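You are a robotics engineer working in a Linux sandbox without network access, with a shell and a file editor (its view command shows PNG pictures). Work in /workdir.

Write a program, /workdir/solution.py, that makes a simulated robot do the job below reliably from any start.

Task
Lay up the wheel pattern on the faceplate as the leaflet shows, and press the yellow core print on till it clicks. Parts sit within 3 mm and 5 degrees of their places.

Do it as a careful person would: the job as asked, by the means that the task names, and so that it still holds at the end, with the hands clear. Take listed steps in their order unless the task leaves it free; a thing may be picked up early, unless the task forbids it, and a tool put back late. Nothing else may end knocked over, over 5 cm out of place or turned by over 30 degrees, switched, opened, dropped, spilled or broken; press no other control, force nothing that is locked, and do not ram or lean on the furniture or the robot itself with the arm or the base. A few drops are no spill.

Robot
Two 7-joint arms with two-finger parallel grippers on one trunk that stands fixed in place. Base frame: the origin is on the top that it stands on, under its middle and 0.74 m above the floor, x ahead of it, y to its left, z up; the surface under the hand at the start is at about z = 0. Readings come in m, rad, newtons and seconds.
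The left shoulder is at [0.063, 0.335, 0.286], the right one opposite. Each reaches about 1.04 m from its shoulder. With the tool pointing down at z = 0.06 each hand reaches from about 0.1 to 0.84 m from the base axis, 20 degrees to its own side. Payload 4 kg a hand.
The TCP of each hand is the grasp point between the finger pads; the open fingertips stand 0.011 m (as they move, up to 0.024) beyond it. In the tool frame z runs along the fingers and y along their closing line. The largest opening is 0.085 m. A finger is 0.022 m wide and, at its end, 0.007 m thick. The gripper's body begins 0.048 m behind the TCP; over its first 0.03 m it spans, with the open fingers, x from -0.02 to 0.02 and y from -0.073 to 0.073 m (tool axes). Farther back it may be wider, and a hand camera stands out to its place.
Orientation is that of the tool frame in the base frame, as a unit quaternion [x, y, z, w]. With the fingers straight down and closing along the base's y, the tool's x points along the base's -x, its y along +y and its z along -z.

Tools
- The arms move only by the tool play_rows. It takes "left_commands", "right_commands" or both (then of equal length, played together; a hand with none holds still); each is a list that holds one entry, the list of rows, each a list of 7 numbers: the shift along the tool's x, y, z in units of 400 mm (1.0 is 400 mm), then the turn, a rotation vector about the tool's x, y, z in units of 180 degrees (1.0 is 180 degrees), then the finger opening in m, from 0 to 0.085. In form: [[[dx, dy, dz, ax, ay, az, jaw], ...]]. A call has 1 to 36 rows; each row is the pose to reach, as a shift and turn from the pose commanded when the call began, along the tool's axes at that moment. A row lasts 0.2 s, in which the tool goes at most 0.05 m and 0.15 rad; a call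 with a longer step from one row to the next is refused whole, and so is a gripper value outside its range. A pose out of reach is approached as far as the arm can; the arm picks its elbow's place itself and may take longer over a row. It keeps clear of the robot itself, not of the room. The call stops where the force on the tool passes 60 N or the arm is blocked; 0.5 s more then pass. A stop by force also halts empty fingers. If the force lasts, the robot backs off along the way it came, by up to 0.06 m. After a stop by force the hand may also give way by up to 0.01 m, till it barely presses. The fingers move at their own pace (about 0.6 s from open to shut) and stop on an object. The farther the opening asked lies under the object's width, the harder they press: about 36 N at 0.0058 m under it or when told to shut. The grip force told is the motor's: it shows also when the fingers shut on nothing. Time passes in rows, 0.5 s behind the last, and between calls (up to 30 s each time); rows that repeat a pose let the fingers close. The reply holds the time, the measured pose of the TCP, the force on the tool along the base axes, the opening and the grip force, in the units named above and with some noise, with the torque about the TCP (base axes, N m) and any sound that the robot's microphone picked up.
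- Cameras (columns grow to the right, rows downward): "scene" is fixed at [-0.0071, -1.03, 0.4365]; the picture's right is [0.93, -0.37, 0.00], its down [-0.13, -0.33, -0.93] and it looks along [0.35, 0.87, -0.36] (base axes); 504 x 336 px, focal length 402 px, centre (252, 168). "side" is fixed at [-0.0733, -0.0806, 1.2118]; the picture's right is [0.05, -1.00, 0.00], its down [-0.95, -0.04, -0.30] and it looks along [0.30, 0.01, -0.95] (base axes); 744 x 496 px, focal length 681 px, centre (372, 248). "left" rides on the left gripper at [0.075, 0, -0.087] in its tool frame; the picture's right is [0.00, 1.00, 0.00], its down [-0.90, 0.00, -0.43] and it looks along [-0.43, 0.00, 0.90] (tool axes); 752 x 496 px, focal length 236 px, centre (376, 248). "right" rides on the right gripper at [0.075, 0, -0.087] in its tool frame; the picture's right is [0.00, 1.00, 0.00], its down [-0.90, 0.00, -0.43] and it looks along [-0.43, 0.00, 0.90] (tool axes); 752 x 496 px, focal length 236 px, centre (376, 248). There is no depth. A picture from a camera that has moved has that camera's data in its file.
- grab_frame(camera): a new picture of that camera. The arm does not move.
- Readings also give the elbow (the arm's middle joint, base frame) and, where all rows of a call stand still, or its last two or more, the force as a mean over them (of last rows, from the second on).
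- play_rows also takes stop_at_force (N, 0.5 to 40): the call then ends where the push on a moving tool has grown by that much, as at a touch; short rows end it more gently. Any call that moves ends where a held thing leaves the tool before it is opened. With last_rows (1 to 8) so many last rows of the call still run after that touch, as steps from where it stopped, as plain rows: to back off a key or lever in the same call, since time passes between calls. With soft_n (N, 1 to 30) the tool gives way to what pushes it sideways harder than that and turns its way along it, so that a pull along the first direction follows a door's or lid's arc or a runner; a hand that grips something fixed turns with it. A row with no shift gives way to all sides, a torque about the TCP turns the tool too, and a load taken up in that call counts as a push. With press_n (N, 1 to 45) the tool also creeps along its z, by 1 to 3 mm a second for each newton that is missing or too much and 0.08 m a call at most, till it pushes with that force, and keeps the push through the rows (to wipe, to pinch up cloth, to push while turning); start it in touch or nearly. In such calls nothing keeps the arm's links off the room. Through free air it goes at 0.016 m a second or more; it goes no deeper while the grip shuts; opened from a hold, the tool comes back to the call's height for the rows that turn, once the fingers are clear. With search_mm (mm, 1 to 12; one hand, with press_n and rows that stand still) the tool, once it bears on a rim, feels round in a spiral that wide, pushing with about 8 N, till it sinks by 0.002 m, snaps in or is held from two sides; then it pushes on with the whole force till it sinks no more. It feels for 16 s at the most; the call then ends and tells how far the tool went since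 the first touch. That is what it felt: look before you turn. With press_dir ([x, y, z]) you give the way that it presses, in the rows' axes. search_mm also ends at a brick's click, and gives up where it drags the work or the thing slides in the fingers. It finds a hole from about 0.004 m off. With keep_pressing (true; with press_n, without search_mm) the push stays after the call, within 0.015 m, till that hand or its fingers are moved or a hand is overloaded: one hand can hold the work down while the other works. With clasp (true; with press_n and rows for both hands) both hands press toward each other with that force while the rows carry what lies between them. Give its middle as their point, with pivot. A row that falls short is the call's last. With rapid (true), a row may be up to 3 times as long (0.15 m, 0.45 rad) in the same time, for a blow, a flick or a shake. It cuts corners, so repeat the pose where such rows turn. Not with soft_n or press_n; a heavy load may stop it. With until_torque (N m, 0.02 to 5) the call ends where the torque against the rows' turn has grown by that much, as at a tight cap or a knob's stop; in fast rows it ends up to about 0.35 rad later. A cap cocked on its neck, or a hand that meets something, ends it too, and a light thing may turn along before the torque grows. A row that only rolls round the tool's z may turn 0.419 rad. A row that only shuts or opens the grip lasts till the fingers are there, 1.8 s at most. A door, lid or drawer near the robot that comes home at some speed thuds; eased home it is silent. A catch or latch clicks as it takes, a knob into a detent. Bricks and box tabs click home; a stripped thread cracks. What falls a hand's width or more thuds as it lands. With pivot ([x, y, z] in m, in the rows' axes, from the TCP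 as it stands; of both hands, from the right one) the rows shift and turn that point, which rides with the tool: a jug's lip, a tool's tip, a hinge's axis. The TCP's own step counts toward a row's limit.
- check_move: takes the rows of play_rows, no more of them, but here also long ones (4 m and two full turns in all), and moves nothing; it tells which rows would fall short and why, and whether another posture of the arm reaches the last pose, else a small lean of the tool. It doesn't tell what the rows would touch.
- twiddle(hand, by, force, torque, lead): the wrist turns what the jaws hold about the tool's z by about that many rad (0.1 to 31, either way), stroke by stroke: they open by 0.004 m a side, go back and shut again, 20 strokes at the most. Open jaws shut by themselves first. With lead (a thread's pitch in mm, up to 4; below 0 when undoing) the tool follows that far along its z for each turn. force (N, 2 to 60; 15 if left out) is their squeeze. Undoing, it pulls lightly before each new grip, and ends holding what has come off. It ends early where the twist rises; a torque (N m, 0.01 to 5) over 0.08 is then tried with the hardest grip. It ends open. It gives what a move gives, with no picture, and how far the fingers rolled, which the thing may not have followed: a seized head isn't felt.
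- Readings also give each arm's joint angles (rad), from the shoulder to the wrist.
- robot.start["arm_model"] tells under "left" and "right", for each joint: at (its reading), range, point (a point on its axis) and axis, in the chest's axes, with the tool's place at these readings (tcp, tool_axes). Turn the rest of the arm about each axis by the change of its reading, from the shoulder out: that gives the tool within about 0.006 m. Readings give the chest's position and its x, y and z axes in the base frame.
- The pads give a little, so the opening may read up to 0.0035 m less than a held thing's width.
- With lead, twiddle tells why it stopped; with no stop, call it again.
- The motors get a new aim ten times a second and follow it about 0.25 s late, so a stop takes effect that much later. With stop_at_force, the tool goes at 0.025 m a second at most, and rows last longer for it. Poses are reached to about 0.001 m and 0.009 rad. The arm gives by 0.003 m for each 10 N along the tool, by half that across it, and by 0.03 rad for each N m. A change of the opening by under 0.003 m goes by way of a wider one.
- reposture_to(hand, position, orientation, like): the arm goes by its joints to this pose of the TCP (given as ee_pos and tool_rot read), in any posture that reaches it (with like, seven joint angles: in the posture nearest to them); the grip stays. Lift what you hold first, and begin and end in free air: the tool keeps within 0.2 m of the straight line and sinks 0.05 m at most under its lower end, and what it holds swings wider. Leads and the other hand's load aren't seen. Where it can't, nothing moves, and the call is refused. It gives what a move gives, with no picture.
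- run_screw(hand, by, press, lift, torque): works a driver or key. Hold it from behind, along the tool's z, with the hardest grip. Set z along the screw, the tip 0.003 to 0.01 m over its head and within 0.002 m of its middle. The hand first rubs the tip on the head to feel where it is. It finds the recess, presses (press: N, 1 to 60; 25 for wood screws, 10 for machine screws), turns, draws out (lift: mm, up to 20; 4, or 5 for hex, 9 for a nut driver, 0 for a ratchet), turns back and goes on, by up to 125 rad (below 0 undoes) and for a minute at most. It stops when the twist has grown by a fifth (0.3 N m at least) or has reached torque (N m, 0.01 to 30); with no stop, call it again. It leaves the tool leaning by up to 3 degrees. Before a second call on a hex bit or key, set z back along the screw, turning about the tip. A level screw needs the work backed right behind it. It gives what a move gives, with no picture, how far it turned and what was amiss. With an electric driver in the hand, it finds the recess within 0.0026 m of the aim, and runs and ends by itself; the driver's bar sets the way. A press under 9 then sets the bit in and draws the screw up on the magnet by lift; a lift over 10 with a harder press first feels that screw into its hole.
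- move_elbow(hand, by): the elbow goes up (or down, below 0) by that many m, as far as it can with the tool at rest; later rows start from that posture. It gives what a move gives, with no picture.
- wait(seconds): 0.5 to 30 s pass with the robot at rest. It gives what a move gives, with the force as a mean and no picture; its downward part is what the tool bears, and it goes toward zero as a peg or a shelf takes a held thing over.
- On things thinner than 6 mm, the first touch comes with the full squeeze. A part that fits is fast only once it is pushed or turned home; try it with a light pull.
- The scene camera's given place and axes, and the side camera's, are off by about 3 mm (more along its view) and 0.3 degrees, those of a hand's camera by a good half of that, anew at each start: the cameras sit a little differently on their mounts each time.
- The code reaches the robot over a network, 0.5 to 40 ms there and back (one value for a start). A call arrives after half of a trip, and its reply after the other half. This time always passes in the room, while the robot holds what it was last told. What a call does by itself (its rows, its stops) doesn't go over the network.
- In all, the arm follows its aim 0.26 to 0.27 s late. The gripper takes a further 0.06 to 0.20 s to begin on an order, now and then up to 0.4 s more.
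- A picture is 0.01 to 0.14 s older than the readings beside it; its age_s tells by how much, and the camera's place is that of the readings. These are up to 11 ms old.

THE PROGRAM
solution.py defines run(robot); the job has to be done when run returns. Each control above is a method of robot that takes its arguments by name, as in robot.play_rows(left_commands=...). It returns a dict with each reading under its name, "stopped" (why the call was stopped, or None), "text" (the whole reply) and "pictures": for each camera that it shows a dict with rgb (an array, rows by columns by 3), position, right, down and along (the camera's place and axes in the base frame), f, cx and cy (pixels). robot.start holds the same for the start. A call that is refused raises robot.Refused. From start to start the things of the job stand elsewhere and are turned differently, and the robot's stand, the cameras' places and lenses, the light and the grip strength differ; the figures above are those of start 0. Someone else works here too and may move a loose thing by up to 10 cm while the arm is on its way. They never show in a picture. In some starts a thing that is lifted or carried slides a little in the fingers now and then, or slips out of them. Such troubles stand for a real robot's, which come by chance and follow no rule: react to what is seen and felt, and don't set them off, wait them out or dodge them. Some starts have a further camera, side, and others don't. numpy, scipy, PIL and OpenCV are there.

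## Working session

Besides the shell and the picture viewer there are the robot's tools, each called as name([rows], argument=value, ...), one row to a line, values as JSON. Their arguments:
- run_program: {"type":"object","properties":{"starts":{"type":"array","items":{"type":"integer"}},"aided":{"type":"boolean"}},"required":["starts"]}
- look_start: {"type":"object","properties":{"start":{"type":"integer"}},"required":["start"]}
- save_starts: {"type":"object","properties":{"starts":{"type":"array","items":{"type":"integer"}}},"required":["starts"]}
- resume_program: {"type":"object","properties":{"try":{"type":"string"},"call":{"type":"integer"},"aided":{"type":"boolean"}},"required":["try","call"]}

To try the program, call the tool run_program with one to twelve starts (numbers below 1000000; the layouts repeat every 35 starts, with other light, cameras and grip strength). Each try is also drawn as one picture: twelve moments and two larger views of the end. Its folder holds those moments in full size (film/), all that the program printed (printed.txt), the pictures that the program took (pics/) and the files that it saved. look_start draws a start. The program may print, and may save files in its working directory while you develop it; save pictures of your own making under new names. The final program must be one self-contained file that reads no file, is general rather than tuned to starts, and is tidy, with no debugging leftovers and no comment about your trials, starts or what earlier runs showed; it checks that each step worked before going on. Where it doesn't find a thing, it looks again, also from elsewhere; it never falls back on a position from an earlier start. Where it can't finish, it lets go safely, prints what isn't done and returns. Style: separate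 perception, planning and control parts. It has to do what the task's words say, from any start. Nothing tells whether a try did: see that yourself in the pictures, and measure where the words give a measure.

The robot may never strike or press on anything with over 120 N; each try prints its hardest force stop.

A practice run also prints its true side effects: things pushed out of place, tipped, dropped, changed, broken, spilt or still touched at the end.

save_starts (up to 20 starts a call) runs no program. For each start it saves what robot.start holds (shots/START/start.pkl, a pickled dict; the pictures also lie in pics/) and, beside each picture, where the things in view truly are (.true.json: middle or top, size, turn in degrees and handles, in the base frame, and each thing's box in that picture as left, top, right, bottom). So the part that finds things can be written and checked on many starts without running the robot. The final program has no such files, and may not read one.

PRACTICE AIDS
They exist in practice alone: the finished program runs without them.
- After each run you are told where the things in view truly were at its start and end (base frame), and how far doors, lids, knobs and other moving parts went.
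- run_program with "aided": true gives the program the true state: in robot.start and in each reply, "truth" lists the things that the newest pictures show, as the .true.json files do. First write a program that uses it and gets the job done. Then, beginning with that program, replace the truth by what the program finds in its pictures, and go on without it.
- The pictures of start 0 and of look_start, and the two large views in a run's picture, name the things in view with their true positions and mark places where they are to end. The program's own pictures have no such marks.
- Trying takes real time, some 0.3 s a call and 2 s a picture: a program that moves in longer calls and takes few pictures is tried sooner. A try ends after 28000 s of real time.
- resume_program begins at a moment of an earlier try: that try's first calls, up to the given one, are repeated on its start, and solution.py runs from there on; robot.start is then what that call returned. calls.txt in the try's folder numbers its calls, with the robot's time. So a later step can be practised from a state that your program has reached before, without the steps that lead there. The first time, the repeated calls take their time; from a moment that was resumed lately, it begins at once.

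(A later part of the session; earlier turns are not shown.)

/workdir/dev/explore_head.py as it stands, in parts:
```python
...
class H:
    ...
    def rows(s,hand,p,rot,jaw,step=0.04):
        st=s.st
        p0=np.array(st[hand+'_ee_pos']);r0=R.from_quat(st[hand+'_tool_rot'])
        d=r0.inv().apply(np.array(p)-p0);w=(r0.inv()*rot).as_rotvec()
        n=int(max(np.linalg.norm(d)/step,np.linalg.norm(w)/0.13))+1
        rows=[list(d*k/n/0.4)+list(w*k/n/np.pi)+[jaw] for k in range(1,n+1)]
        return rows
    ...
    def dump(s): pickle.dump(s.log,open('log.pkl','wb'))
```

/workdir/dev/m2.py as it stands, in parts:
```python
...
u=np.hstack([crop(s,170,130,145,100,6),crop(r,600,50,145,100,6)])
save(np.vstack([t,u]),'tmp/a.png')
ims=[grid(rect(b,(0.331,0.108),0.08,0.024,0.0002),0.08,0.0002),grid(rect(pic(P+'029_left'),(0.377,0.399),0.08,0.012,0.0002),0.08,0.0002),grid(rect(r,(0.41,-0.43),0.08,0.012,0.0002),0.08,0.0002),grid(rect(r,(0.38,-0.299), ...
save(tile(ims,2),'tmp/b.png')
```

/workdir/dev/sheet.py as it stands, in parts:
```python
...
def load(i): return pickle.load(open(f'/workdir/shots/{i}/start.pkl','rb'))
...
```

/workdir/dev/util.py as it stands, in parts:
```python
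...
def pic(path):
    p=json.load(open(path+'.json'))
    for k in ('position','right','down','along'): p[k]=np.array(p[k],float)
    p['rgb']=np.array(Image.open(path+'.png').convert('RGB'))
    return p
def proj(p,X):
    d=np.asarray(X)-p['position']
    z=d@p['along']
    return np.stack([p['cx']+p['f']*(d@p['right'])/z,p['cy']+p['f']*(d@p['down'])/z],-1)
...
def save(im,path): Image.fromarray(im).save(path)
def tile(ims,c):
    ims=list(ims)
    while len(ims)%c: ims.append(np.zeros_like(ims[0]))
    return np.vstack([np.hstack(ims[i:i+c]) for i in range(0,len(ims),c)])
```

```bash
cd /workdir; d=$(ls -d runs/*|tail -1); cut -c1-250 $d/printed.txt | sed -e 's/joints allow a turn about the tool.s z of//'; ls $d
```

```text
right t 1.8 [ 0.35 -0.45  0.3 ] 180 err [-0.5  0.3 -1.1] [-0. -2.  2.] w 0.0852 F [0.5, 0.1, 0.3] q [ 1.66 -0.83  1.13  1.88  0.74  1.67  2.52] None {"right ": [6.283, -0.873]}
left t 4.2 [ 0.388 -0.103  0.16 ] 180 err [1.  0.5 0.3] [0. 0. 2.] w 0.0851 F [0.2, -0.8, 0.5] q [ 0.83  0.69 -0.17  1.36  0.12  1.1   2.14] None {"left ": [1.571, -5.934]}
left t 7.8 [ 0.348 -0.063  0.16 ] 270 err [-0.9 -0.3 -0.7] [-3.  0. -3.] w 0.0851 F [-0.9, -0.8, -0.2] q [ 1.08  0.56  0.22  1.6  -0.14  1.    0.75] None {"left ": [3.316, -4.538]}
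left t 11.4 [ 0.308 -0.103  0.16 ] 360 err [0.5 0.2 0.7] [ 0.  2. -4.] w 0.0851 F [-0.4, 0.1, 0.4] q [ 1.44  0.64  0.64  1.56 -0.42  1.08 -0.7 ] None {"left ": [4.887, -2.793]}
left t 13.8 [ 0.3197 -0.1313  0.125 ] 405 err [-0.4 -0.5  0.2] [1. 3. 6.] w 0.0851 F [-0.9, 0.0, 0.7] q [ 1.5   0.79  0.78  1.49 -0.59  1.11 -1.38] None {"left ": [5.585, -1.92]}
left t 17.4 [ 0.3197 -0.0747  0.24  ] 315 err [ 0.2  0.4 -0.9] [-5.  4. -6.] w 0.0851 F [-0.1, -0.2, 0.0] q [ 1.3   0.48  0.47  1.5  -0.23  1.21 -0.02] None {"left ": [4.189, -3.84]}
left t 21.0 [ 0.3763 -0.0747  0.13  ] 225 err [-0.3  0.2 -0.2] [-4. -2.  4.] w 0.0851 F [0.4, -0.3, 0.0] q [ 0.94  0.66  0.06  1.52 -0.04  0.97  1.49] None {"left ": [2.443, -5.411]}
left t 24.1 [0.35 0.27 0.15] 300 err [-0.2  0.   0.6] [ 1.  2. -2.] w 0.0851 F [0.2, 0.1, -0.5] q [ 0.61  0.22  0.49  2.22 -0.16  0.72  1.03] None {"left ": [2.269, -5.411]}
left t 25.7 [0.35 0.27 0.15] 300 err [ 0.1 -0.1 -0.6] [ 3.  1. -2.] w 0.0851 F [-0.8, -0.4, 0.3] q [ 0.61  0.22  0.49  2.23 -0.16  0.72  1.03] None {"left ": [2.269, -5.411]}
left t 27.3 [0.35 0.27 0.15] 300 err [ 0.1 -0.1  0.5] [ 3.  1. -2.] w 0.0605 F [0.1, 0.2, 0.2] q [ 0.61  0.22  0.49  2.22 -0.16  0.72  1.03] None {"left ": [2.269, -5.411]}
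left t 28.9 [0.35 0.27 0.15] 300 err [-0.1  0.  -0.5] [-2. -3.  7.] w 0.0443 F [0.3, -0.7, 0.2] q [ 0.61  0.23  0.49  2.22 -0.16  0.73  1.04] None {"left ": [2.269, -5.411]}
left t 30.5 [0.35 0.27 0.15] 300 err [-0.2  0.   0.3] [-2. -3. -2.] w 0.0362 F [-0.1, 0.4, -0.4] q [ 0.61  0.22  0.49  2.22 -0.16  0.73  1.03] None {"left ": [2.269, -5.411]}
left t 32.0 [0.35 0.27 0.15] 300 err [-0.1  0.   0. ] [-2.  4.  0.] w 0.0203 F [0.8, 0.3, 0.3] q [ 0.61  0.22  0.49  2.22 -0.16  0.73  1.04] None {"left ": [2.269, -5.411]}
left t 33.6 [0.35 0.27 0.15] 300 err [-0.1  0.  -0.1] [-2.  4.  0.] w 0.0001 F [0.5, 0.3, 0.2] q [ 0.61  0.22  0.49  2.22 -0.16  0.73  1.04] None {"left ": [2.269, -5.411]}
left t 36.4 [ 0.348 -0.058  0.15 ] 360 err [ 1.   0.5 -1.5] [ 4. -0. -2.] w 0.0001 F [-0.4, -0.4, 0.3] q [ 1.38  0.65  0.72  1.64 -0.48  1.04 -0.51] None {"left ": [4.887, -2.967]}
left t 37.8 [ 0.348 -0.058  0.075] 360 err [-0.3  0.9  0.1] [ 4. -0. -0.] w 0.0001 F [-0.3, 0.4, 0.4] q [ 1.34  0.76  0.65  1.71 -0.57  0.88 -0.44] None {"left ": [4.887, -3.142]}
left t 41.0 [ 0.348 -0.058  0.04 ] 360 err [ 0.7 -0.8 15.2] [-2.  0. -2.] w 0.0001 F [0.7, 1.3, 0.9] q [ 1.32  0.79  0.62  1.72 -0.6   0.83 -0.42] stopped in row 13 (left hand): the force on the tool changed by as much as was asked; the commanded pos
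left t 42.5 [ 0.348 -0.058  0.14 ] 360 err [-0.3  0.1  0.4] [-2.  2. -2.] w 0.0001 F [-0.1, -1.4, 1.3] q [ 1.37  0.65  0.7   1.65 -0.48  1.01 -0.52] None {"left ": [4.887, -2.967]}
step (0, 0, 0) (0, 0, 0) [-0.4  0.2  0.1] [ 0.  0. -2.] [1.367, 0.651, 0.696, 1.651, -0.476, 1.014, -0.515]
step (0, 0, 0) (0, 0, 0) [-0.4  0.2  0.1] [-2.  0. -2.] [1.367, 0.651, 0.696, 1.651, -0.476, 1.014, -0.515]
step (0, 0, 0) (0, 0, 0) [-0.4  0.2  0.1] [-2.  0. -2.] [1.367, 0.651, 0.696, 1.651, -0.476, 1.014, -0.515]
[0.3476, -0.0578, 0.1401]
step (0.25, 0, 0) (0, 0, 0) [-0.4  0.2  0.1] [-2.  0. -2.] [1.367, 0.651, 0.696, 1.651, -0.476, 1.014, -0.515]
step (0.25, 0, 0) (0, 0, 0) [-0.4  0.2  0.1] [-2.  0. -2.] [1.367, 0.651, 0.696, 1.651, -0.476, 1.014, -0.515]
step (0.25, 0, 0) (0, 0, 0) [-0.4  0.2  0.1] [-2.  0. -2.] [1.367, 0.651, 0.696, 1.651, -0.476, 1.014, -0.515]
step (0.25, 0, 0) (0, 0, 0) [-0.4  0.2  0.1] [-2.  0. -2.] [1.367, 0.651, 0.696, 1.651, -0.476, 1.014, -0.515]
step (0.25, 0, 0) (0, 0, 0) [-0.4  0.2  0.1] [-2.  0. -2.] [1.367, 0.651, 0.696, 1.651, -0.476, 1.014, -0.515]
step (0.25, 0, 0) (0, 0, 0) [ 0.6 -0.1 -0.1] [ 0.  0. -2.] [1.365, 0.653, 0.696, 1.648, -0.476, 1.016, -0.515]
step (0.25, 0, 0) (0, 0, 0) [ 0.5 -0.1  0. ] [-2.  0. -2.] [1.365, 0.653, 0.696, 1.648, -0.476, 1.016, -0.515]
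step (0.25, 0, 0) (0, 0, 0) [ 0.5 -0.1  0. ] [-2.  0. -2.] [1.365, 0.653, 0.696, 1.648, -0.476, 1.016, -0.515]
step (-0.25, 0, 0) (0, 0, 0) [ 0.5 -0.1  0. ] [-2.  0. -2.] [1.365, 0.653, 0.696, 1.648, -0.476, 1.016, -0.515]
step (-0.25, 0, 0) (0, 0, 0) [ 0.6 -0.1  0. ] [-2.  0. -2.] [1.365, 0.653, 0.696, 1.648, -0.476, 1.016, -0.515]
step (-0.25, 0, 0) (0, 0, 0) [ 0.5 -0.1  0. ] [-2.  0. -2.] [1.365, 0.653, 0.696, 1.648, -0.476, 1.016, -0.515]
step (-0.25, 0, 0) (0, 0, 0) [-0.3  0.1  0.2] [-2.  0. -2.] [1.367, 0.651, 0.696, 1.651, -0.476, 1.014, -0.515]
step (-0.25, 0, 0) (0, 0, 0) [-0.3  0.2  0.1] [-2.  0. -2.] [1.367, 0.651, 0.696, 1.651, -0.476, 1.014, -0.515]
step (-0.25, 0, 0) (0, 0, 0) [-0.3  0.2  0.1] [-2.  0. -2.] [1.367, 0.651, 0.696, 1.651, -0.476, 1.014, -0.515]
step (-0.25, 0, 0) (0, 0, 0) [-0.3  0.2  0.1] [-2.  0. -2.] [1.367, 0.651, 0.696, 1.651, -0.476, 1.014, -0.515]
step (-0.25, 0, 0) (0, 0, 0) [-0.3  0.2  0.1] [-2.  0. -2.] [1.367, 0.651, 0.696, 1.651, -0.476, 1.014, -0.515]
step (0, 0.25, 0) (0, 0, 0) [-0.3  0.2  0.1] [-2.  0. -2.] [1.367, 0.651, 0.696, 1.651, -0.476, 1.014, -0.515]
step (0, 0.25, 0) (0, 0, 0) [-0.3  0.2  0.1] [-2.  0. -2.] [1.367, 0.651, 0.696, 1.651, -0.476, 1.014, -0.515]
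step (0, 0.25, 0) (0, 0, 0) [-0.9 -0.6 -0.1] [ 0.  0. -2.] [1.368, 0.653, 0.696, 1.649, -0.476, 1.014, -0.517]
step (0, 0.25, 0) (0, 0, 0) [-0.9 -0.6  0. ] [-2.  0. -2.] [1.368, 0.653, 0.696, 1.649, -0.476, 1.014, -0.517]
step (0, 0.25, 0) (0, 0, 0) [-0.9 -0.6  0. ] [-2.  0. -2.] [1.368, 0.653, 0.696, 1.649, -0.476, 1.014, -0.517]
step (0, 0.25, 0) (0, 0, 0) [-0.8 -0.6  0. ] [-2.  0. -2.] [1.368, 0.653, 0.696, 1.649, -0.476, 1.014, -0.517]
step (0, 0.25, 0) (0, 0, 0) [-0.8 -0.6  0. ] [-2.  0. -2.] [1.368, 0.653, 0.696, 1.649, -0.476, 1.014, -0.517]
step (0, 0.25, 0) (0, 0, 0) [-1.1 -1.7 -0.2] [ 0.  0. -2.] [1.368, 0.654, 0.696, 1.648, -0.476, 1.016, -0.518]
step (0, -0.25, 0) (0, 0, 0) [-1.1 -1.8 -0.1] [-2.  0. -2.] [1.368, 0.653, 0.696, 1.648, -0.476, 1.016, -0.518]
step (0, -0.25, 0) (0, 0, 0) [-1.1 -1.8 -0.1] [-2.  0. -2.] [1.368, 0.653, 0.696, 1.648, -0.476, 1.016, -0.518]
step (0, -0.25, 0) (0, 0, 0) [-0.8 -0.6 -0.2] [-2.  0. -2.] [1.367, 0.653, 0.696, 1.649, -0.476, 1.014, -0.517]
step (0, -0.25, 0) (0, 0, 0) [-0.8 -0.6 -0.3] [ 0.  0. -2.] [1.367, 0.653, 0.696, 1.649, -0.476, 1.014, -0.517]
step (0, -0.25, 0) (0, 0, 0) [-0.8 -0.6 -0.3] [-2.  0. -2.] [1.367, 0.653, 0.696, 1.649, -0.476, 1.014, -0.517]
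step (0, -0.25, 0) (0, 0, 0) [-0.8 -0.6 -0.3] [-2.  0. -2.] [1.367, 0.653, 0.696, 1.649, -0.476, 1.014, -0.517]
step (0, -0.25, 0) (0, 0, 0) [-0.8 -0.6 -0.3] [-2.  0. -2.] [1.367, 0.653, 0.696, 1.649, -0.476, 1.014, -0.517]
step (0, -0.25, 0) (0, 0, 0) [-0.8 -0.6 -0.3] [-2.  0. -2.] [1.367, 0.653, 0.696, 1.649, -0.476, 1.014, -0.517]
step (0, 0, 0) (0, 0, 2) [-0.7  0.3  0.1] [-2.  0.  6.] [1.365, 0.651, 0.693, 1.651, -0.475, 1.012, -0.508]
step (0, 0, 0) (0, 0, 2) [-0.7  0.3  0. ] [0. 0. 6.] [1.365, 0.651, 0.693, 1.651, -0.475, 1.012, -0.508]
step (0, 0, 0) (0, 0, 2) [-1.1  0.8 -0.1] [-2.  0.  6.] [1.367, 0.649, 0.693, 1.655, -0.475, 1.011, -0.51]
step (0, 0, 0) (0, 0, 2) [-1.1  0.8 -0.2] [0. 0. 6.] [1.367, 0.649, 0.693, 1.655, -0.475, 1.011, -0.51]
step (0, 0, 0) (0, 0, 2) [-1.1  0.8 -0.1] [-2.  0.  6.] [1.367, 0.649, 0.693, 1.655, -0.475, 1.011, -0.51]
step (0, 0, 0) (0, 0, 2) [-0.9  0.5 -0.1] [-2.  0. 16.] [1.365, 0.649, 0.691, 1.653, -0.473, 1.011, -0.503]
step (0, 0, 0) (0, 0, 2) [-0.9  0.5 -0.1] [-2.  0. 16.] [1.365, 0.649, 0.691, 1.653, -0.473, 1.011, -0.503]
step (0, 0, 0) (0, 0, 2) [-0.9  0.5 -0.1] [-2.  0. 16.] [1.365, 0.649, 0.691, 1.653, -0.473, 1.011, -0.503]
step (0, 0, 0) (0, 0, -2) [-0.8  0.5 -0.1] [-2.  0. 16.] [1.365, 0.649, 0.691, 1.653, -0.473, 1.011, -0.503]
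step (0, 0, 0) (0, 0, -2) [-0.9  0.5 -0.1] [-2.  0. 16.] [1.365, 0.649, 0.691, 1.653, -0.473, 1.011, -0.503]
step (0, 0, 0) (0, 0, -2) [-0.8  0.5 -0.1] [-2.  0. 16.] [1.365, 0.649, 0.691, 1.653, -0.473, 1.011, -0.503]
step (0, 0, 0) (0, 0, -2) [-0.8  0.5 -0.1] [-2.  0. 16.] [1.365, 0.649, 0.691, 1.653, -0.473, 1.011, -0.503]
step (0, 0, 0) (0, 0, -2) [-0.8  0.5 -0.2] [0. 0. 6.] [1.367, 0.649, 0.693, 1.653, -0.473, 1.012, -0.51]
step (0, 0, 0) (0, 0, -2) [-0.8  0.5 -0.1] [-2.  0.  6.] [1.367, 0.649, 0.693, 1.653, -0.473, 1.012, -0.51]
step (0, 0, 0) (0, 0, -2) [-0.8  0.5 -0.1] [-2.  0.  6.] [1.367, 0.649, 0.693, 1.653, -0.473, 1.012, -0.51]
step (0, 0, 0) (0, 0, -2) [-0.8  0.5 -0.1] [-2.  0.  6.] [1.367, 0.649, 0.693, 1.653, -0.473, 1.012, -0.51]
step (0, 0, 4) (0, 0, 0) [-0.9  0.2 -3.8] [0. 0. 6.] [1.363, 0.656, 0.689, 1.656, -0.478, 1.004, -0.506]
step (0, 0, 4) (0, 0, 0) [-0.9  0.1 -7.8] [0. 0. 6.] [1.36, 0.661, 0.684, 1.662, -0.482, 0.993, -0.503]
step (0, 0, 4) (0, 0, 0) [ -0.5  -0.1 -11.8] [0. 0. 6.] [1.358, 0.667, 0.681, 1.665, -0.487, 0.984, -0.499]
step (0, 0, 4) (0, 0, 0) [ -0.8  -0.4 -15.7] [-2.  0.  6.] [1.354, 0.672, 0.675, 1.669, -0.49, 0.976, -0.497]
step (0, 0, 4) (0, 0, 0) [ -0.6  -0.5 -20. ] [0. 2. 6.] [1.365, 0.686, 0.695, 1.672, -0.513, 0.972, -0.478]
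step (0, 0, 4) (0, 0, 0) [ -1.5  -0.1 -23.7] [0. 0. 6.] [1.365, 0.689, 0.689, 1.681, -0.517, 0.962, -0.476]
step (0, 0, 4) (0, 0, 0) [ -1.    0.6 -28. ] [0. 0. 6.] [1.36, 0.695, 0.686, 1.686, -0.522, 0.951, -0.469]
step (0, 0, 4) (0, 0, 0) [ -1.    0.6 -31.9] [-2.  0.  6.] [1.356, 0.7, 0.681, 1.689, -0.525, 0.941, -0.466]
step (0, 0, 4) (0, 0, 0) [ -1.    0.3 -36.1] [0. 0. 6.] [1.354, 0.707, 0.675, 1.691, -0.531, 0.932, -0.463]
step (0, 0, 4) (0, 0, 0) [ -0.7   0.1 -39.9] [0. 0. 6.] [1.351, 0.714, 0.67, 1.693, -0.534, 0.925, -0.461]
step (0, 0, -4) (0, 0, 0) [ -1.1  -0.1 -35.5] [-2.  2.  6.] [1.353, 0.705, 0.675, 1.691, -0.529, 0.934, -0.466]
step (0, 0, -4) (0, 0, 0) [ -1.1   0.1 -31.8] [-2.  2.  6.] [1.356, 0.7, 0.677, 1.688, -0.524, 0.942, -0.469]
step (0, 0, -4) (0, 0, 0) [ -1.1   0.2 -27.5] [-2.  0.  6.] [1.358, 0.693, 0.681, 1.684, -0.517, 0.951, -0.475]
step (0, 0, -4) (0, 0, 0) [ -1.1   0.4 -23.6] [-2.  2.  6.] [1.36, 0.688, 0.684, 1.681, -0.511, 0.96, -0.478]
step (0, 0, -4) (0, 0, 0) [ -1.2   0.7 -19.4] [-2.  2.  6.] [1.361, 0.681, 0.688, 1.677, -0.506, 0.969, -0.483]
step (0, 0, -4) (0, 0, 0) [ -0.7   0.4 -16. ] [-2.  0.  6.] [1.363, 0.675, 0.689, 1.67, -0.501, 0.977, -0.487]
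step (0, 0, -4) (0, 0, 0) [ -0.7   0.2 -11.8] [-2.  0.  6.] [1.365, 0.67, 0.693, 1.667, -0.496, 0.988, -0.49]
step (0, 0, -4) (0, 0, 0) [-0.6  0.5 -7.8] [-2.  2.  6.] [1.367, 0.663, 0.696, 1.662, -0.49, 0.997, -0.496]
step (0, 0, -4) (0, 0, 0) [-0.7  0.6 -3.8] [-2.  2.  6.] [1.368, 0.658, 0.698, 1.658, -0.483, 1.005, -0.499]
step (0, 0, -4) (0, 0, 0) [-1.3 -0.1  0.2] [-2.  0.  6.] [1.372, 0.653, 0.702, 1.651, -0.478, 1.016, -0.506]
left t 129.5 [0.35 0.3  0.3 ] 360 err [-0.2 -0.6  0.6] [-2.  2.  2.] w 0.085 F [0.7, -0.8, 0.2] q [ 1.21 -0.09  1.04  1.93  0.08  1.26 -0.19] None {"left ": [4.538, -2.793]}
right t 132.4 [ 0.388 -0.103  0.16 ] 180 err [-1.4 -0.5  0. ] [-0. -2.  2.] w 0.0852 F [-0.6, 0.4, 0.8] q [ 2.9  -0.74  1.84  1.92  0.81  1.13  1.76] None {"right ": [5.061, -1.745]}
right t 136.0 [ 0.348 -0.143  0.16 ] 90 err [1.3 0.7 0.4] [ 4. -1. -3.] w 0.0852 F [0.1, 0.3, -0.3] q [ 2.91 -0.44  2.14  2.08  0.48  0.88  0.53] None {"right ": [3.665, -3.491]}
right t 139.6 [ 0.308 -0.103  0.16 ] 0 err [-0.2  0.1  0.2] [2. 0. 0.] w 0.0852 F [-0.3, 0.5, -0.7] q [ 3.01 -0.46  2.05  2.11  0.53  0.88 -1.27] None {"right ": [1.745, -5.061]}
right t 142.0 [ 0.3197 -0.0747  0.125 ] -45 err [-0.3 -0.5 -0.5] [3. 1. 2.] w 0.0852 F [0.4, -0.5, -0.7] q [ 3.06 -0.72  1.92  2.08  0.85  0.97 -2.4 ] None {"right ": [0.698, -5.76]}
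right t 145.6 [ 0.3197 -0.1313  0.24  ] 45 err [ 0.8 -0.5  0.4] [-2. -5. -0.] w 0.0852 F [0.1, 1.3, 0.8] q [ 2.77 -0.91  1.24  1.98  0.84  1.57 -0.93] None {"right ": [2.967, -4.363]}
right t 149.2 [ 0.3763 -0.1313  0.13  ] 135 err [-0.5  1.   0.3] [ 0.  6. -4.] w 0.0852 F [-0.8, -0.1, 0.0] q [ 2.86 -1.31  1.31  2.04  1.22  1.67  0.56] None {"right ": [4.363, -2.618]}
right t 152.8 [ 0.35 -0.42  0.12] 45 err [0.2 0.1 0.4] [-7.  6.  1.] w 0.0852 F [-0.3, 0.5, -0.6] q [ 1.92 -1.26  1.28  2.27  1.16  1.58 -0.32] None {"right ": [4.189, -3.491]}
right t 155.2 [ 0.35 -0.42  0.12] 0 err [-0.3  0.3 -0.4] [-4. -2.  4.] w 0.0852 F [-0.4, 0.1, -0.3] q [ 1.89 -1.13  1.4   2.26  1.12  1.42 -1.02] None {"right ": [3.316, -4.363]}
right t 156.7 [ 0.44 -0.44  0.07] 0 err [-0.2  1.2 -1.3] [ 0. -6. -4.] w 0.0852 F [-0.3, 0.1, 0.4] q [ 2.03 -1.26  1.59  2.03  1.3   1.42 -0.89] None {"right ": [3.316, -4.014]}
right t 160.3 [ 0.44 -0.44  0.07] 90 err [-0.2 -0.9  0.8] [-8.  6.  3.] w 0.0852 F [-0.3, -0.2, 0.1] q [ 2.03 -1.41  1.44  2.04  1.37  1.6   0.63] None {"right ": [4.887, -2.443]}
right t 162.9 [ 0.25 -0.2   0.1 ] 90 err [-0.3  0.2  1.6] [ 1. -1.  0.] w 0.0852 F [0.1, -0.1, -0.7] q [ 2.74 -1.06  1.38  2.5   1.11  1.28 -0.5 ] None {"right ": [3.665, -2.967]}
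calls.txt
film
film.png
log.pkl
pics
printed.txt
solution.py
```

```bash
cd /workdir; cat > dev/m3.py <<'E'
import sys;sys.path.insert(0,'dev')
from util import *
from scipy.spatial.transform import Rotation as R
from scipy.optimize import least_squares
from scipy.ndimage import map_coordinates, gaussian_filter1d
np.set_printoptions(precision=4,suppress=True,linewidth=160)
log=pickle.load(open('runs/005_start0/log.pkl','rb'))
M=[];T=[]
for tag,cam,p,st in log:
    Rt=R.from_quat(st[cam+'_tool_rot']).as_matrix();C=np.c_[p['right'],p['down'],p['along']]
    M.append(Rt.T@C);T.append(Rt.T@(p['position']-st[cam+'_ee_pos']))
print(np.mean(M,0),np.mean(T,0),np.std(T,0))
V=[(cam,p) for tag,cam,p,st in log if tag=='plate']
def corr(p,x):
    C=np.c_[p['right'],p['down'],p['along']];u,s,vt=np.linalg.svd(C);C=u@vt
    q=dict(p);q['position']=p['position']+C@x[:3]/1000;C=C@R.from_rotvec(x[3:6]/1000).as_matrix()
    q['right'],q['down'],q['along']=C.T;return q
# x: cx,cy,yaw,ztop,Rplate,Rpins,rpin,rcen, left6,right6
x=np.r_[348,-103,0,31,117,86,4,6,np.zeros(12)]
def model(x,cam):
    c=x[:2]/1000;z=x[3]/1000;P=[];Tn=[];K=[]
    a=np.linspace(0,2*np.pi,120,endpoint=False)
    P.append(np.c_[c[0]+x[4]/1000*np.cos(a),c[1]+x[4]/1000*np.sin(a),z+0*a]);Tn.append(np.c_[-np.sin(a),np.cos(a),0*a]);K+=[0]*120
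    for k in range(9):
        t=np.radians(22.5+45*k)+x[2]/1000
        o=c+(x[5]/1000*np.array([np.cos(t),np.sin(t)]) if k<8 else 0);r=(x[6] if k<8 else x[7])/1000
        d=cam[:2]-o;ph=np.arctan2(d[1],d[0]);h=np.arccos(min(r/np.linalg.norm(d),1))
        for s in(-1,1):
            zz=np.linspace(0.004,0.038 if k<8 else 0.052,8)
            P.append(np.c_[o[0]+r*np.cos(ph+s*h)+0*zz,o[1]+r*np.sin(ph+s*h)+0*zz,z+zz]);Tn.append(np.tile([0,0,1.],(8,1)));K+=[1]*8
        a=ph+np.linspace(-1,1,5)*h*0.8
        P.append(np.c_[o[0]+r*np.cos(a),o[1]+r*np.sin(a),z+0*a]);Tn.append(np.c_[-np.sin(a),np.cos(a),0*a]);K+=[2]*5
    return np.vstack(P),np.vstack(Tn),np.array(K)
def cams(x): return [corr(p,x[8:14] if c=='left' else x[14:20]) for c,p in V]
for reach in (6,4,3,2,2):
    obs=[]
    for q in cams(x):
        P,Tn,K=model(x,q['position']);uv=proj(q,P);t=proj(q,P+Tn*1e-4)-uv;t/=np.linalg.norm(t,axis=1)[:,None];n=np.c_[t[:,1],-t[:,0]]
        s=np.arange(-reach-2,reach+2.01,0.25);g=uv[:,None]+n[:,None]*s[None,:,None]-0.5
        pr=np.stack([map_coordinates(q['rgb'][...,c].astype(float),[g[...,1],g[...,0]],order=1) for c in range(3)],-1)
        gr=np.linalg.norm(gaussian_filter1d(pr,2.5,axis=1,order=1),axis=2)*4
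        i=8+np.argmax(gr[:,8:-8],1);ar=np.arange(len(i));a,b,c=gr[ar,i-1],gr[ar,i],gr[ar,i+1]
        off=s[i]+0.25*0.5*(a-c)/np.minimum(a-2*b+c,-1e-9)
        ok=(b>10)&(b>=a)&(b>=c)&(pr.max(2).min(1)>35)&(uv[:,1]>5)
        obs.append((uv+n*off[:,None],n,ok))
    def res(x):
        return np.concatenate([((proj(q,model(x,q['position'])[0])-o)*n).sum(1)[ok] for q,(o,n,ok) in zip(cams(x),obs)]+[x[8:]/30])
    r=least_squares(res,x,loss='cauchy',f_scale=0.3);x=r.x
    print(x[:8],x[8:14],x[14:],np.median(abs(r.fun)),len(r.fun))
print(np.sqrt(np.diag(np.linalg.inv(r.jac.T@r.jac)))*0.3)
pickle.dump(x,open('tmp/cal0.pkl','wb'))
ims=[]
for q,(o,n,ok) in zip(cams(x),obs):
    P,Tn,K=model(x,q['position']);e=((proj(q,P)-o)*n).sum(1)
    print([round(float(np.median(abs(e[ok&(K==k)]))),2) for k in range(3)],np.median(e[ok&(K==0)]).round(2),end=' ')
q=corr(pic('runs/005_start0/pics/'+sorted(__import__('os').listdir('runs/005_start0/pics'))[-1][:-4]),x[14:20])
# pins side view
for j,(q,k) in enumerate([(cams(x)[9],0),(cams(x)[9],8),(q,0),(q,7),(cams(x)[3],7),(cams(x)[3],8)]):
    t=np.radians(22.5+45*k);o=x[:2]/1000+(x[5]/1000*np.array([np.cos(t),np.sin(t)]) if k<8 else 0)
    d=q['position'][:2]-o;d/=np.linalg.norm(d);l=np.array([-d[1],d[0]])
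    u=np.arange(-.012,.012,.0001)[None,:];z=np.arange(.11,.02,-.0001)[:,None]
    X=np.stack(np.broadcast_arrays(o[0]+l[0]*u,o[1]+l[1]*u,z),-1);uv=(proj(q,X)-.5).astype(np.float32)
    im=cv2.remap(q['rgb'],uv[...,0],uv[...,1],cv2.INTER_CUBIC)
    for zz in range(20,110,5):
        cv2.putText(im,str(zz),(0,(110-zz)*10+4),0,.4,(0,255,0))
        for uu in range(-8,9,2): cv2.circle(im,(120+uu*10,(110-zz)*10),1,(255,0,0),-1)
    ims.append(im)
save(tile(ims,6),'tmp/a.png')
save(tile([p['rgb'] for tag,cam,p,st in log if tag in('jaw','print','hub')],3)[::1],'tmp/b.png')
E
python3 dev/m3.py
```

```text
[[-0.0003 -0.9029 -0.4298]
 [ 1.     -0.0003 -0.0002]
 [-0.     -0.4298  0.9029]] [ 0.0748  0.0002 -0.0873] [0.0004 0.0004 0.0002]
[349.045  -99.9941 233.3     40.1022 120.7     86.659    3.8452   5.8087] [  -8.5184    6.6925  -10.3722   -3.7366  102.0214 -210.3434] [  -7.5544    4.2891  -11.6837   -3.4713  100.4316 -213.5492] 0.294217586939611 3384
[348.6403 -99.8221 371.6399  63.8256 118.5685  86.1556   3.8181   5.7668] [ -11.8928   19.0086  -30.7653    0.1531  159.1965 -337.1985] [ -12.511    16.134   -32.3199   -2.2895  160.831  -337.6406] 0.21202093061143415 3140
[348.5701 -99.8043 394.8808  61.8124 117.6657  86.3851   3.8353   5.786 ] [ -12.4612   18.5806  -29.3447    0.3434  168.3707 -358.5444] [ -13.2472   15.7921  -30.9613   -1.7756  170.3751 -358.8719] 0.21230087047294316 3548
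[348.607  -99.8077 384.889   58.9331 117.6327  86.3894   3.8378   5.7885] [ -12.1505   17.1961  -26.7921    0.2273  163.9918 -349.5066] [ -12.894    14.4529  -28.3881   -1.6241  166.0442 -349.8803] 0.21439017949587863 3587
[348.6138 -99.8128 383.9474  59.1545 117.6337  86.3904   3.8375   5.7883] [ -12.1004   17.2882  -27.0049    0.2588  163.5151 -348.6846] [ -12.8572   14.5467  -28.619    -1.65    165.6209 -349.0393] 0.21021937586991046 3588
[ 0.0468  0.0158 13.4793  3.7933  0.0801  0.0652  0.0106  0.026   0.4137  1.7151  3.3891  0.3214  5.7617 12.1974  0.485   1.6822  3.4015  0.3075  5.8734
 12.1354]
[0.36, 0.19, 0.24] 0.05 [0.38, 0.89, 0.65] -0.04 [0.13, 0.09, 0.11] -0.11 [0.26, 0.45, 0.38] -0.04 [0.09, 0.14, 0.13] 0.01 [0.2, 0.72, 0.44] 0.16 [0.2, 0.1, 0.08] 0.04 [0.23, 0.22, 0.17] -0.01 [0.46, 0.25, 0.29] -0.16 [0.33, 0.24, 0.26] -0.05 [0.09, 0.15, 0.14] 0.02 [0.32, 0.14, 0.2] 0.21 
```

View /workdir/tmp/a.png

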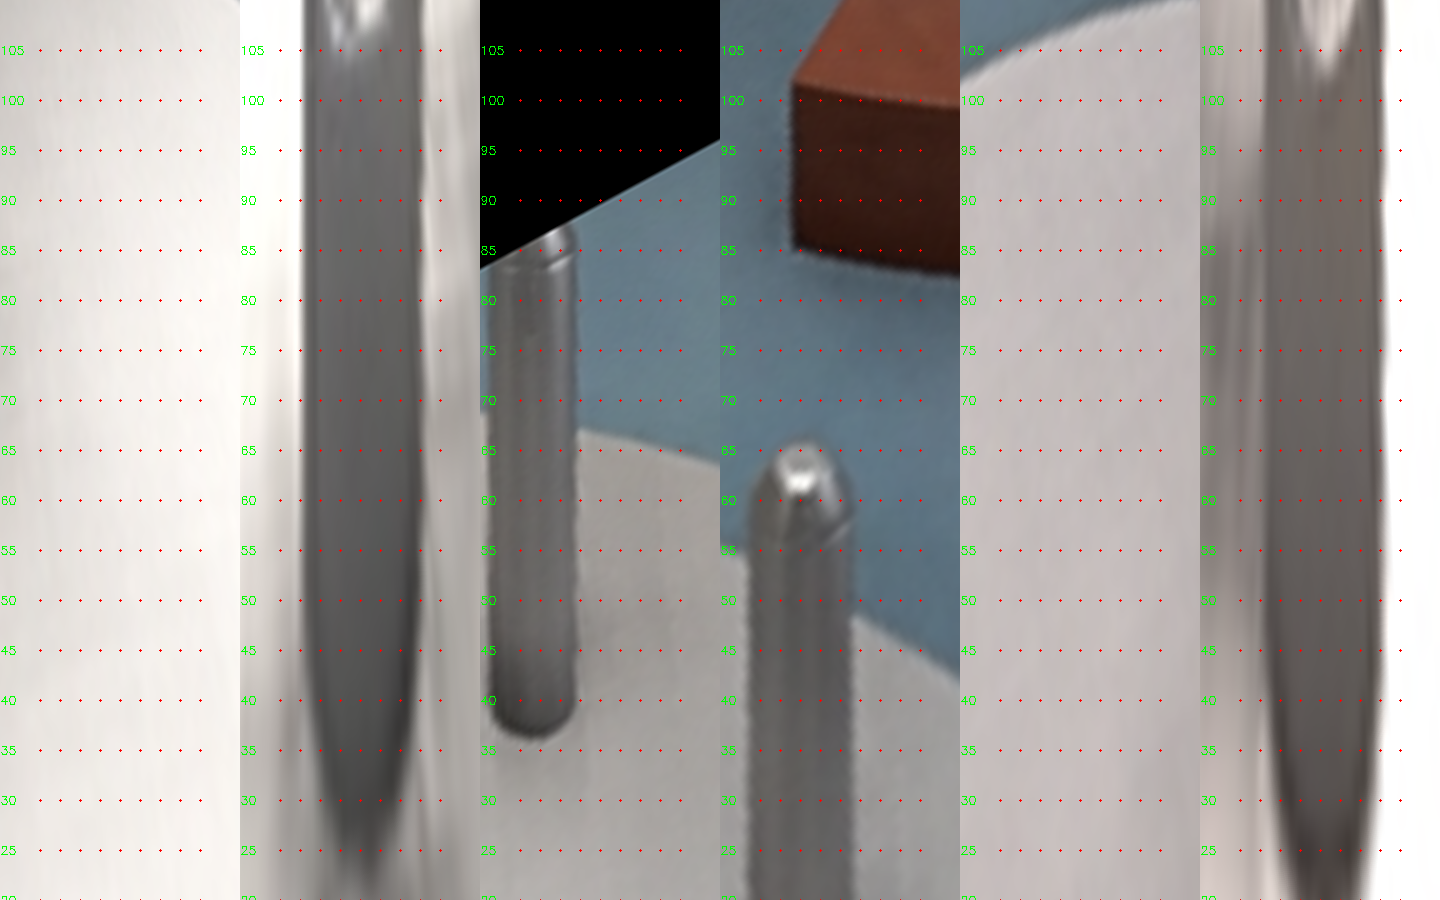

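View /workdir/tmp/b.png

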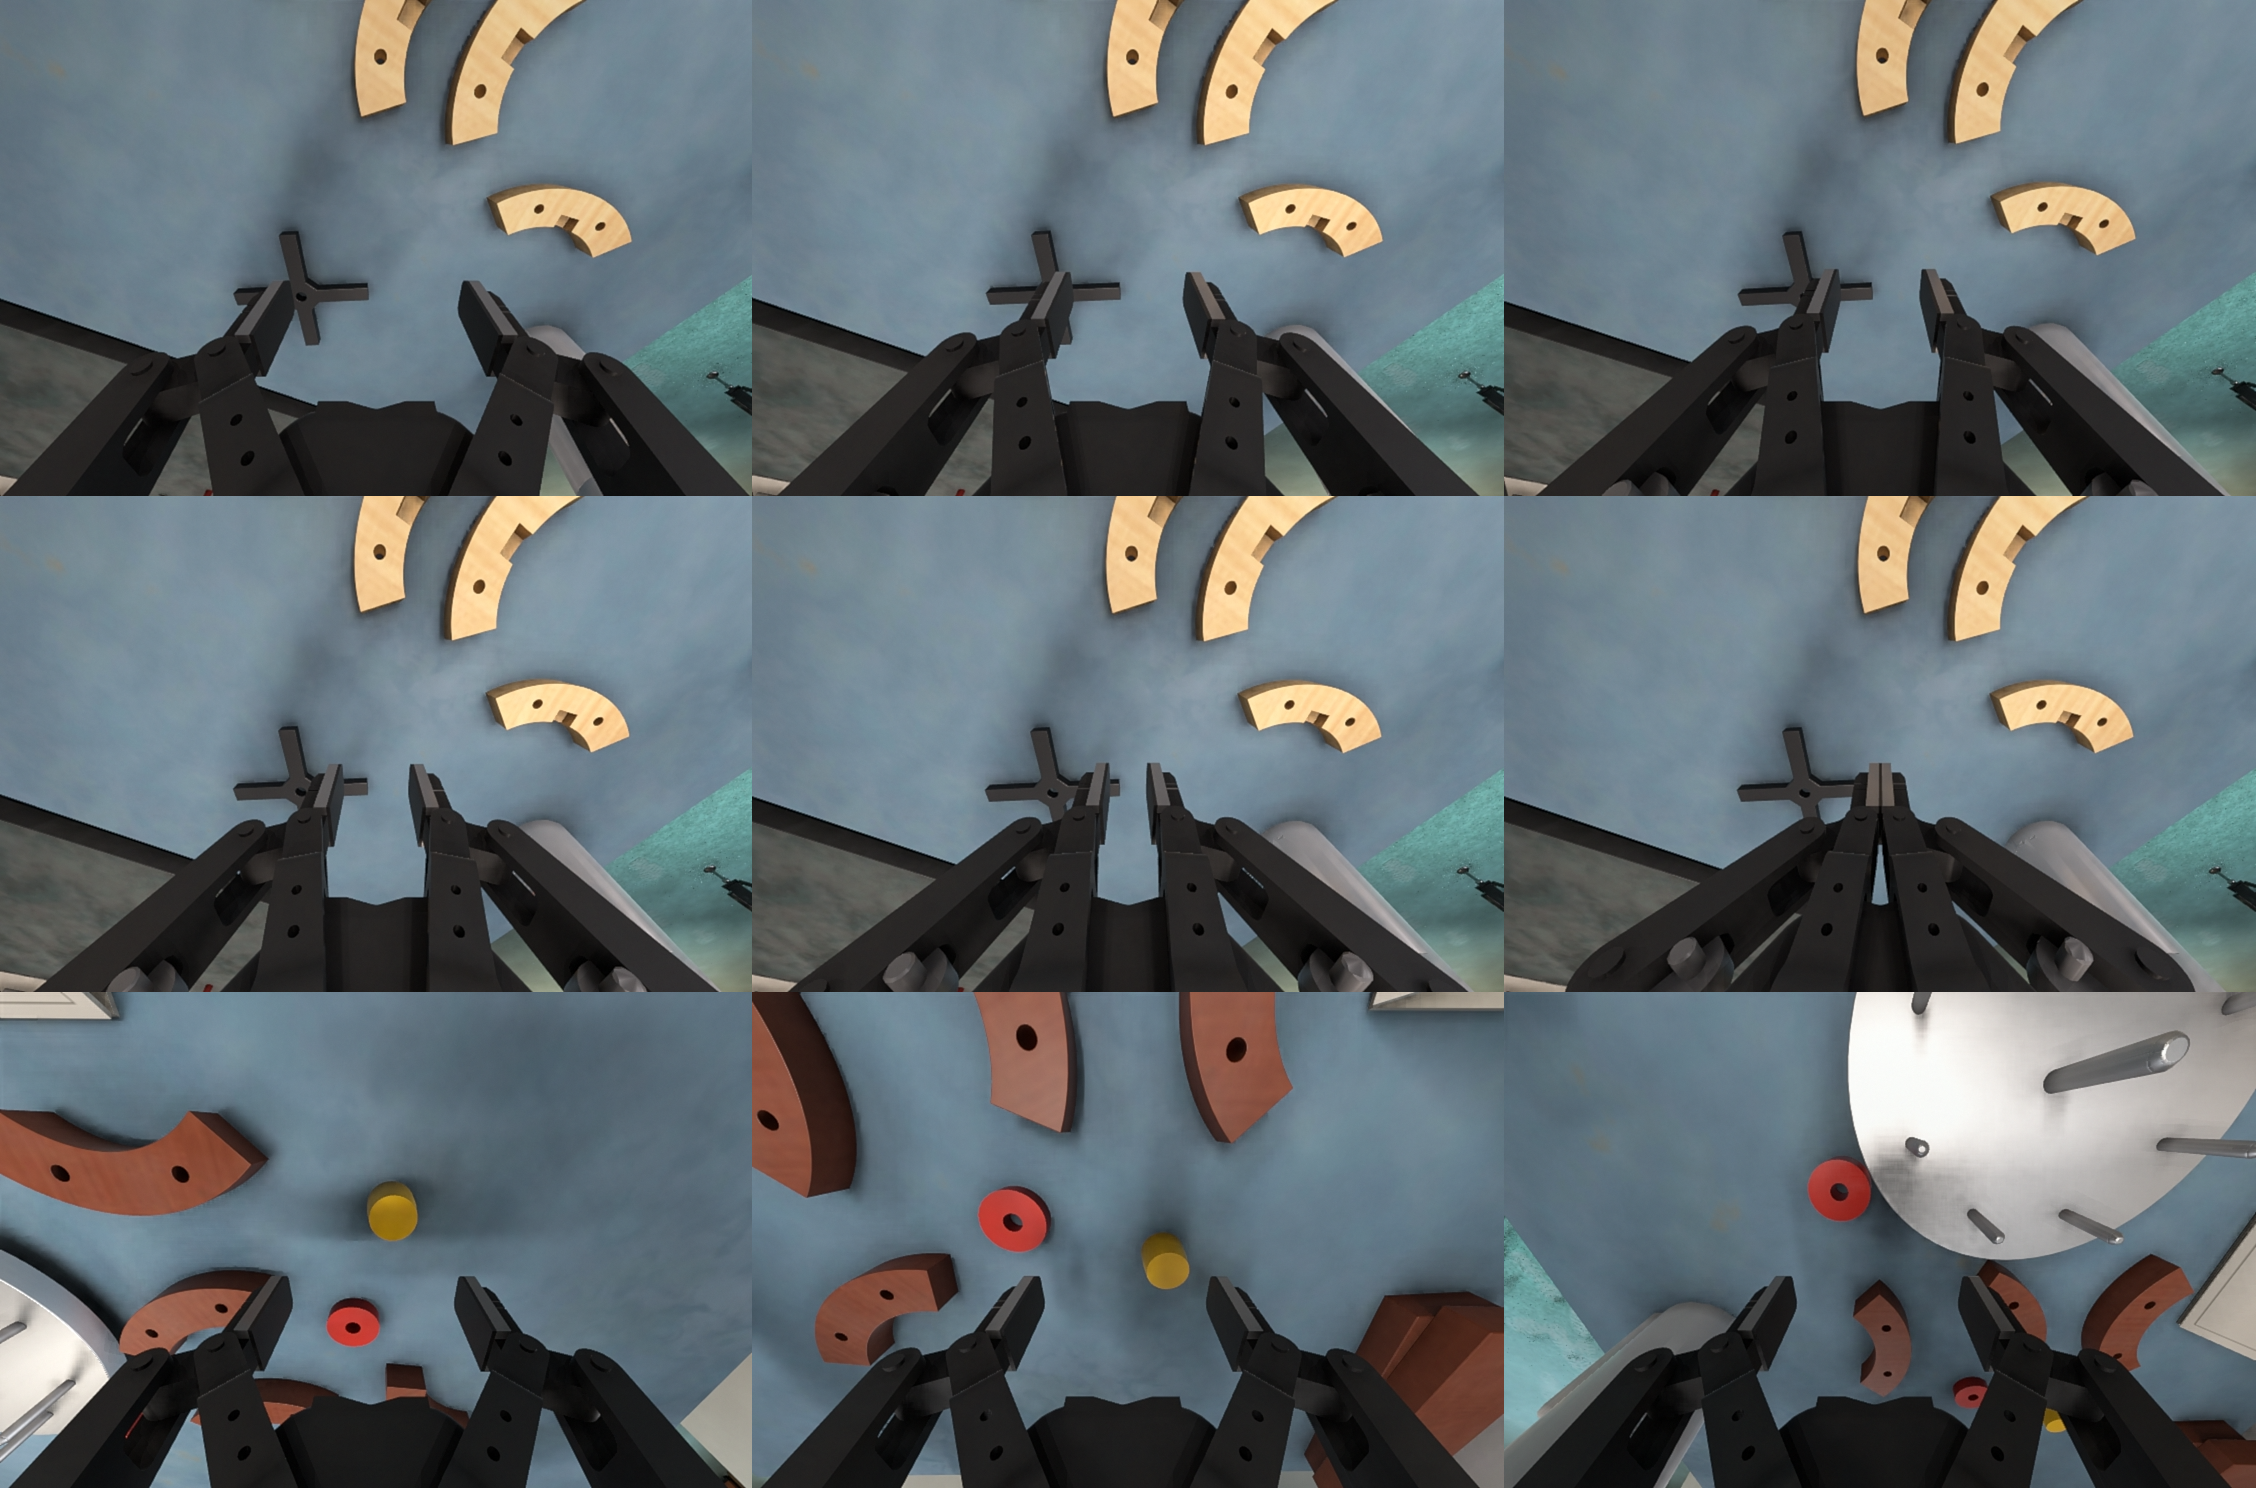

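```bash
cd /workdir; sed -i 's|+\[x\[8:\]/30\])|)|; s|r=least_squares(res,x,loss=.cauchy.,f_scale=0.3);x=r.x|def res2(x):\n        e=res(x);return np.r_[np.sign(e)*np.sqrt(np.log1p((e/0.3)**2))*0.3,x[8:]/np.array([2,2,2,3,3,3]*2)*1.0,(x[3]-31)*30]\n    r=least_squares(res2,x);x=r.x|' dev/m3.py; sed -i 's|^V=.*|V=[(cam,p) for tag,cam,p,st in log if tag in("plate","hub")]+[("left",pic("runs/003_start0/pics/"+n)) for n in ("024_left","019_left","022_left")]|' dev/m3.py; python3 dev/m3.py
```

```text
[[-0.0003 -0.9029 -0.4298]
 [ 1.     -0.0003 -0.0002]
 [-0.     -0.4298  0.9029]] [ 0.0748  0.0002 -0.0873] [0.0004 0.0004 0.0002]
[ 349.597  -100.2567   -1.2142   30.9982  117.2836   86.1042    3.7855    5.7607] [-0.3608  2.6551 -1.9461 -1.0797  0.8119 -0.0618] [ 1.2703  0.2933 -3.4212 -1.4552 -1.8026 -2.0152] 0.2515721643162655 4330
[ 349.6185 -100.2212   -1.2597   30.9981  117.4162   86.0451    3.8202    5.7719] [-0.2416  2.947  -2.0212 -0.2503  0.5315  0.0595] [ 1.5054  0.2771 -3.7665 -2.3099 -2.8394 -2.3464] 0.21022264176186106 4564
[ 349.6174 -100.2235   -1.2702   30.9981  117.4187   86.0462    3.8216    5.7738] [-0.2439  2.9536 -2.0258 -0.2272  0.5381  0.0844] [ 1.4899  0.2864 -3.7696 -2.291  -2.7867 -2.3619] 0.21017144284024888 4574
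[ 349.6172 -100.2232   -1.2591   30.9981  117.4204   86.0464    3.8219    5.7761] [-0.2465  2.9542 -2.0264 -0.2258  0.5492  0.0904] [ 1.4929  0.2879 -3.7665 -2.2812 -2.7991 -2.3836] 0.20988337842369054 4583
[ 349.6172 -100.2232   -1.2593   30.9981  117.4204   86.0464    3.8219    5.7761] [-0.2465  2.9542 -2.0264 -0.2259  0.5491  0.0906] [ 1.4931  0.2877 -3.7665 -2.282  -2.7998 -2.384 ] 0.2099278413759819 4583
[0.0083 0.0081 0.1367 0.01   0.0194 0.0163 0.0066 0.0169 0.0328 0.0399 0.0346 0.161  0.1372 0.1116 0.0462 0.0532 0.0396 0.2291 0.198  0.1714]
[0.17, 0.14, 0.1] -0.04 [0.25, 0.39, 0.36] 0.03 [0.24, 0.21, 0.18] -0.24 [0.14, 0.27, 0.21] -0.06 [0.11, 0.16, 0.16] 0.02 [0.2, 0.31, 0.27] 0.05 [0.83, 0.57, 0.62] 0.05 [0.36, 0.18, 0.23] 0.04 [0.44, 0.57, 0.43] -0.13 [0.59, 0.77, 0.63] -0.03 [0.23, 0.33, 0.22] 0.16 [0.55, 0.19, 0.33] 0.27 [0.24, 0.23, 0.1] -0.03 [0.17, 0.09, 0.16] 0.1 [0.14, 0.18, 0.23] 0.06 [0.19, 0.11, 0.07] -0.05 
```

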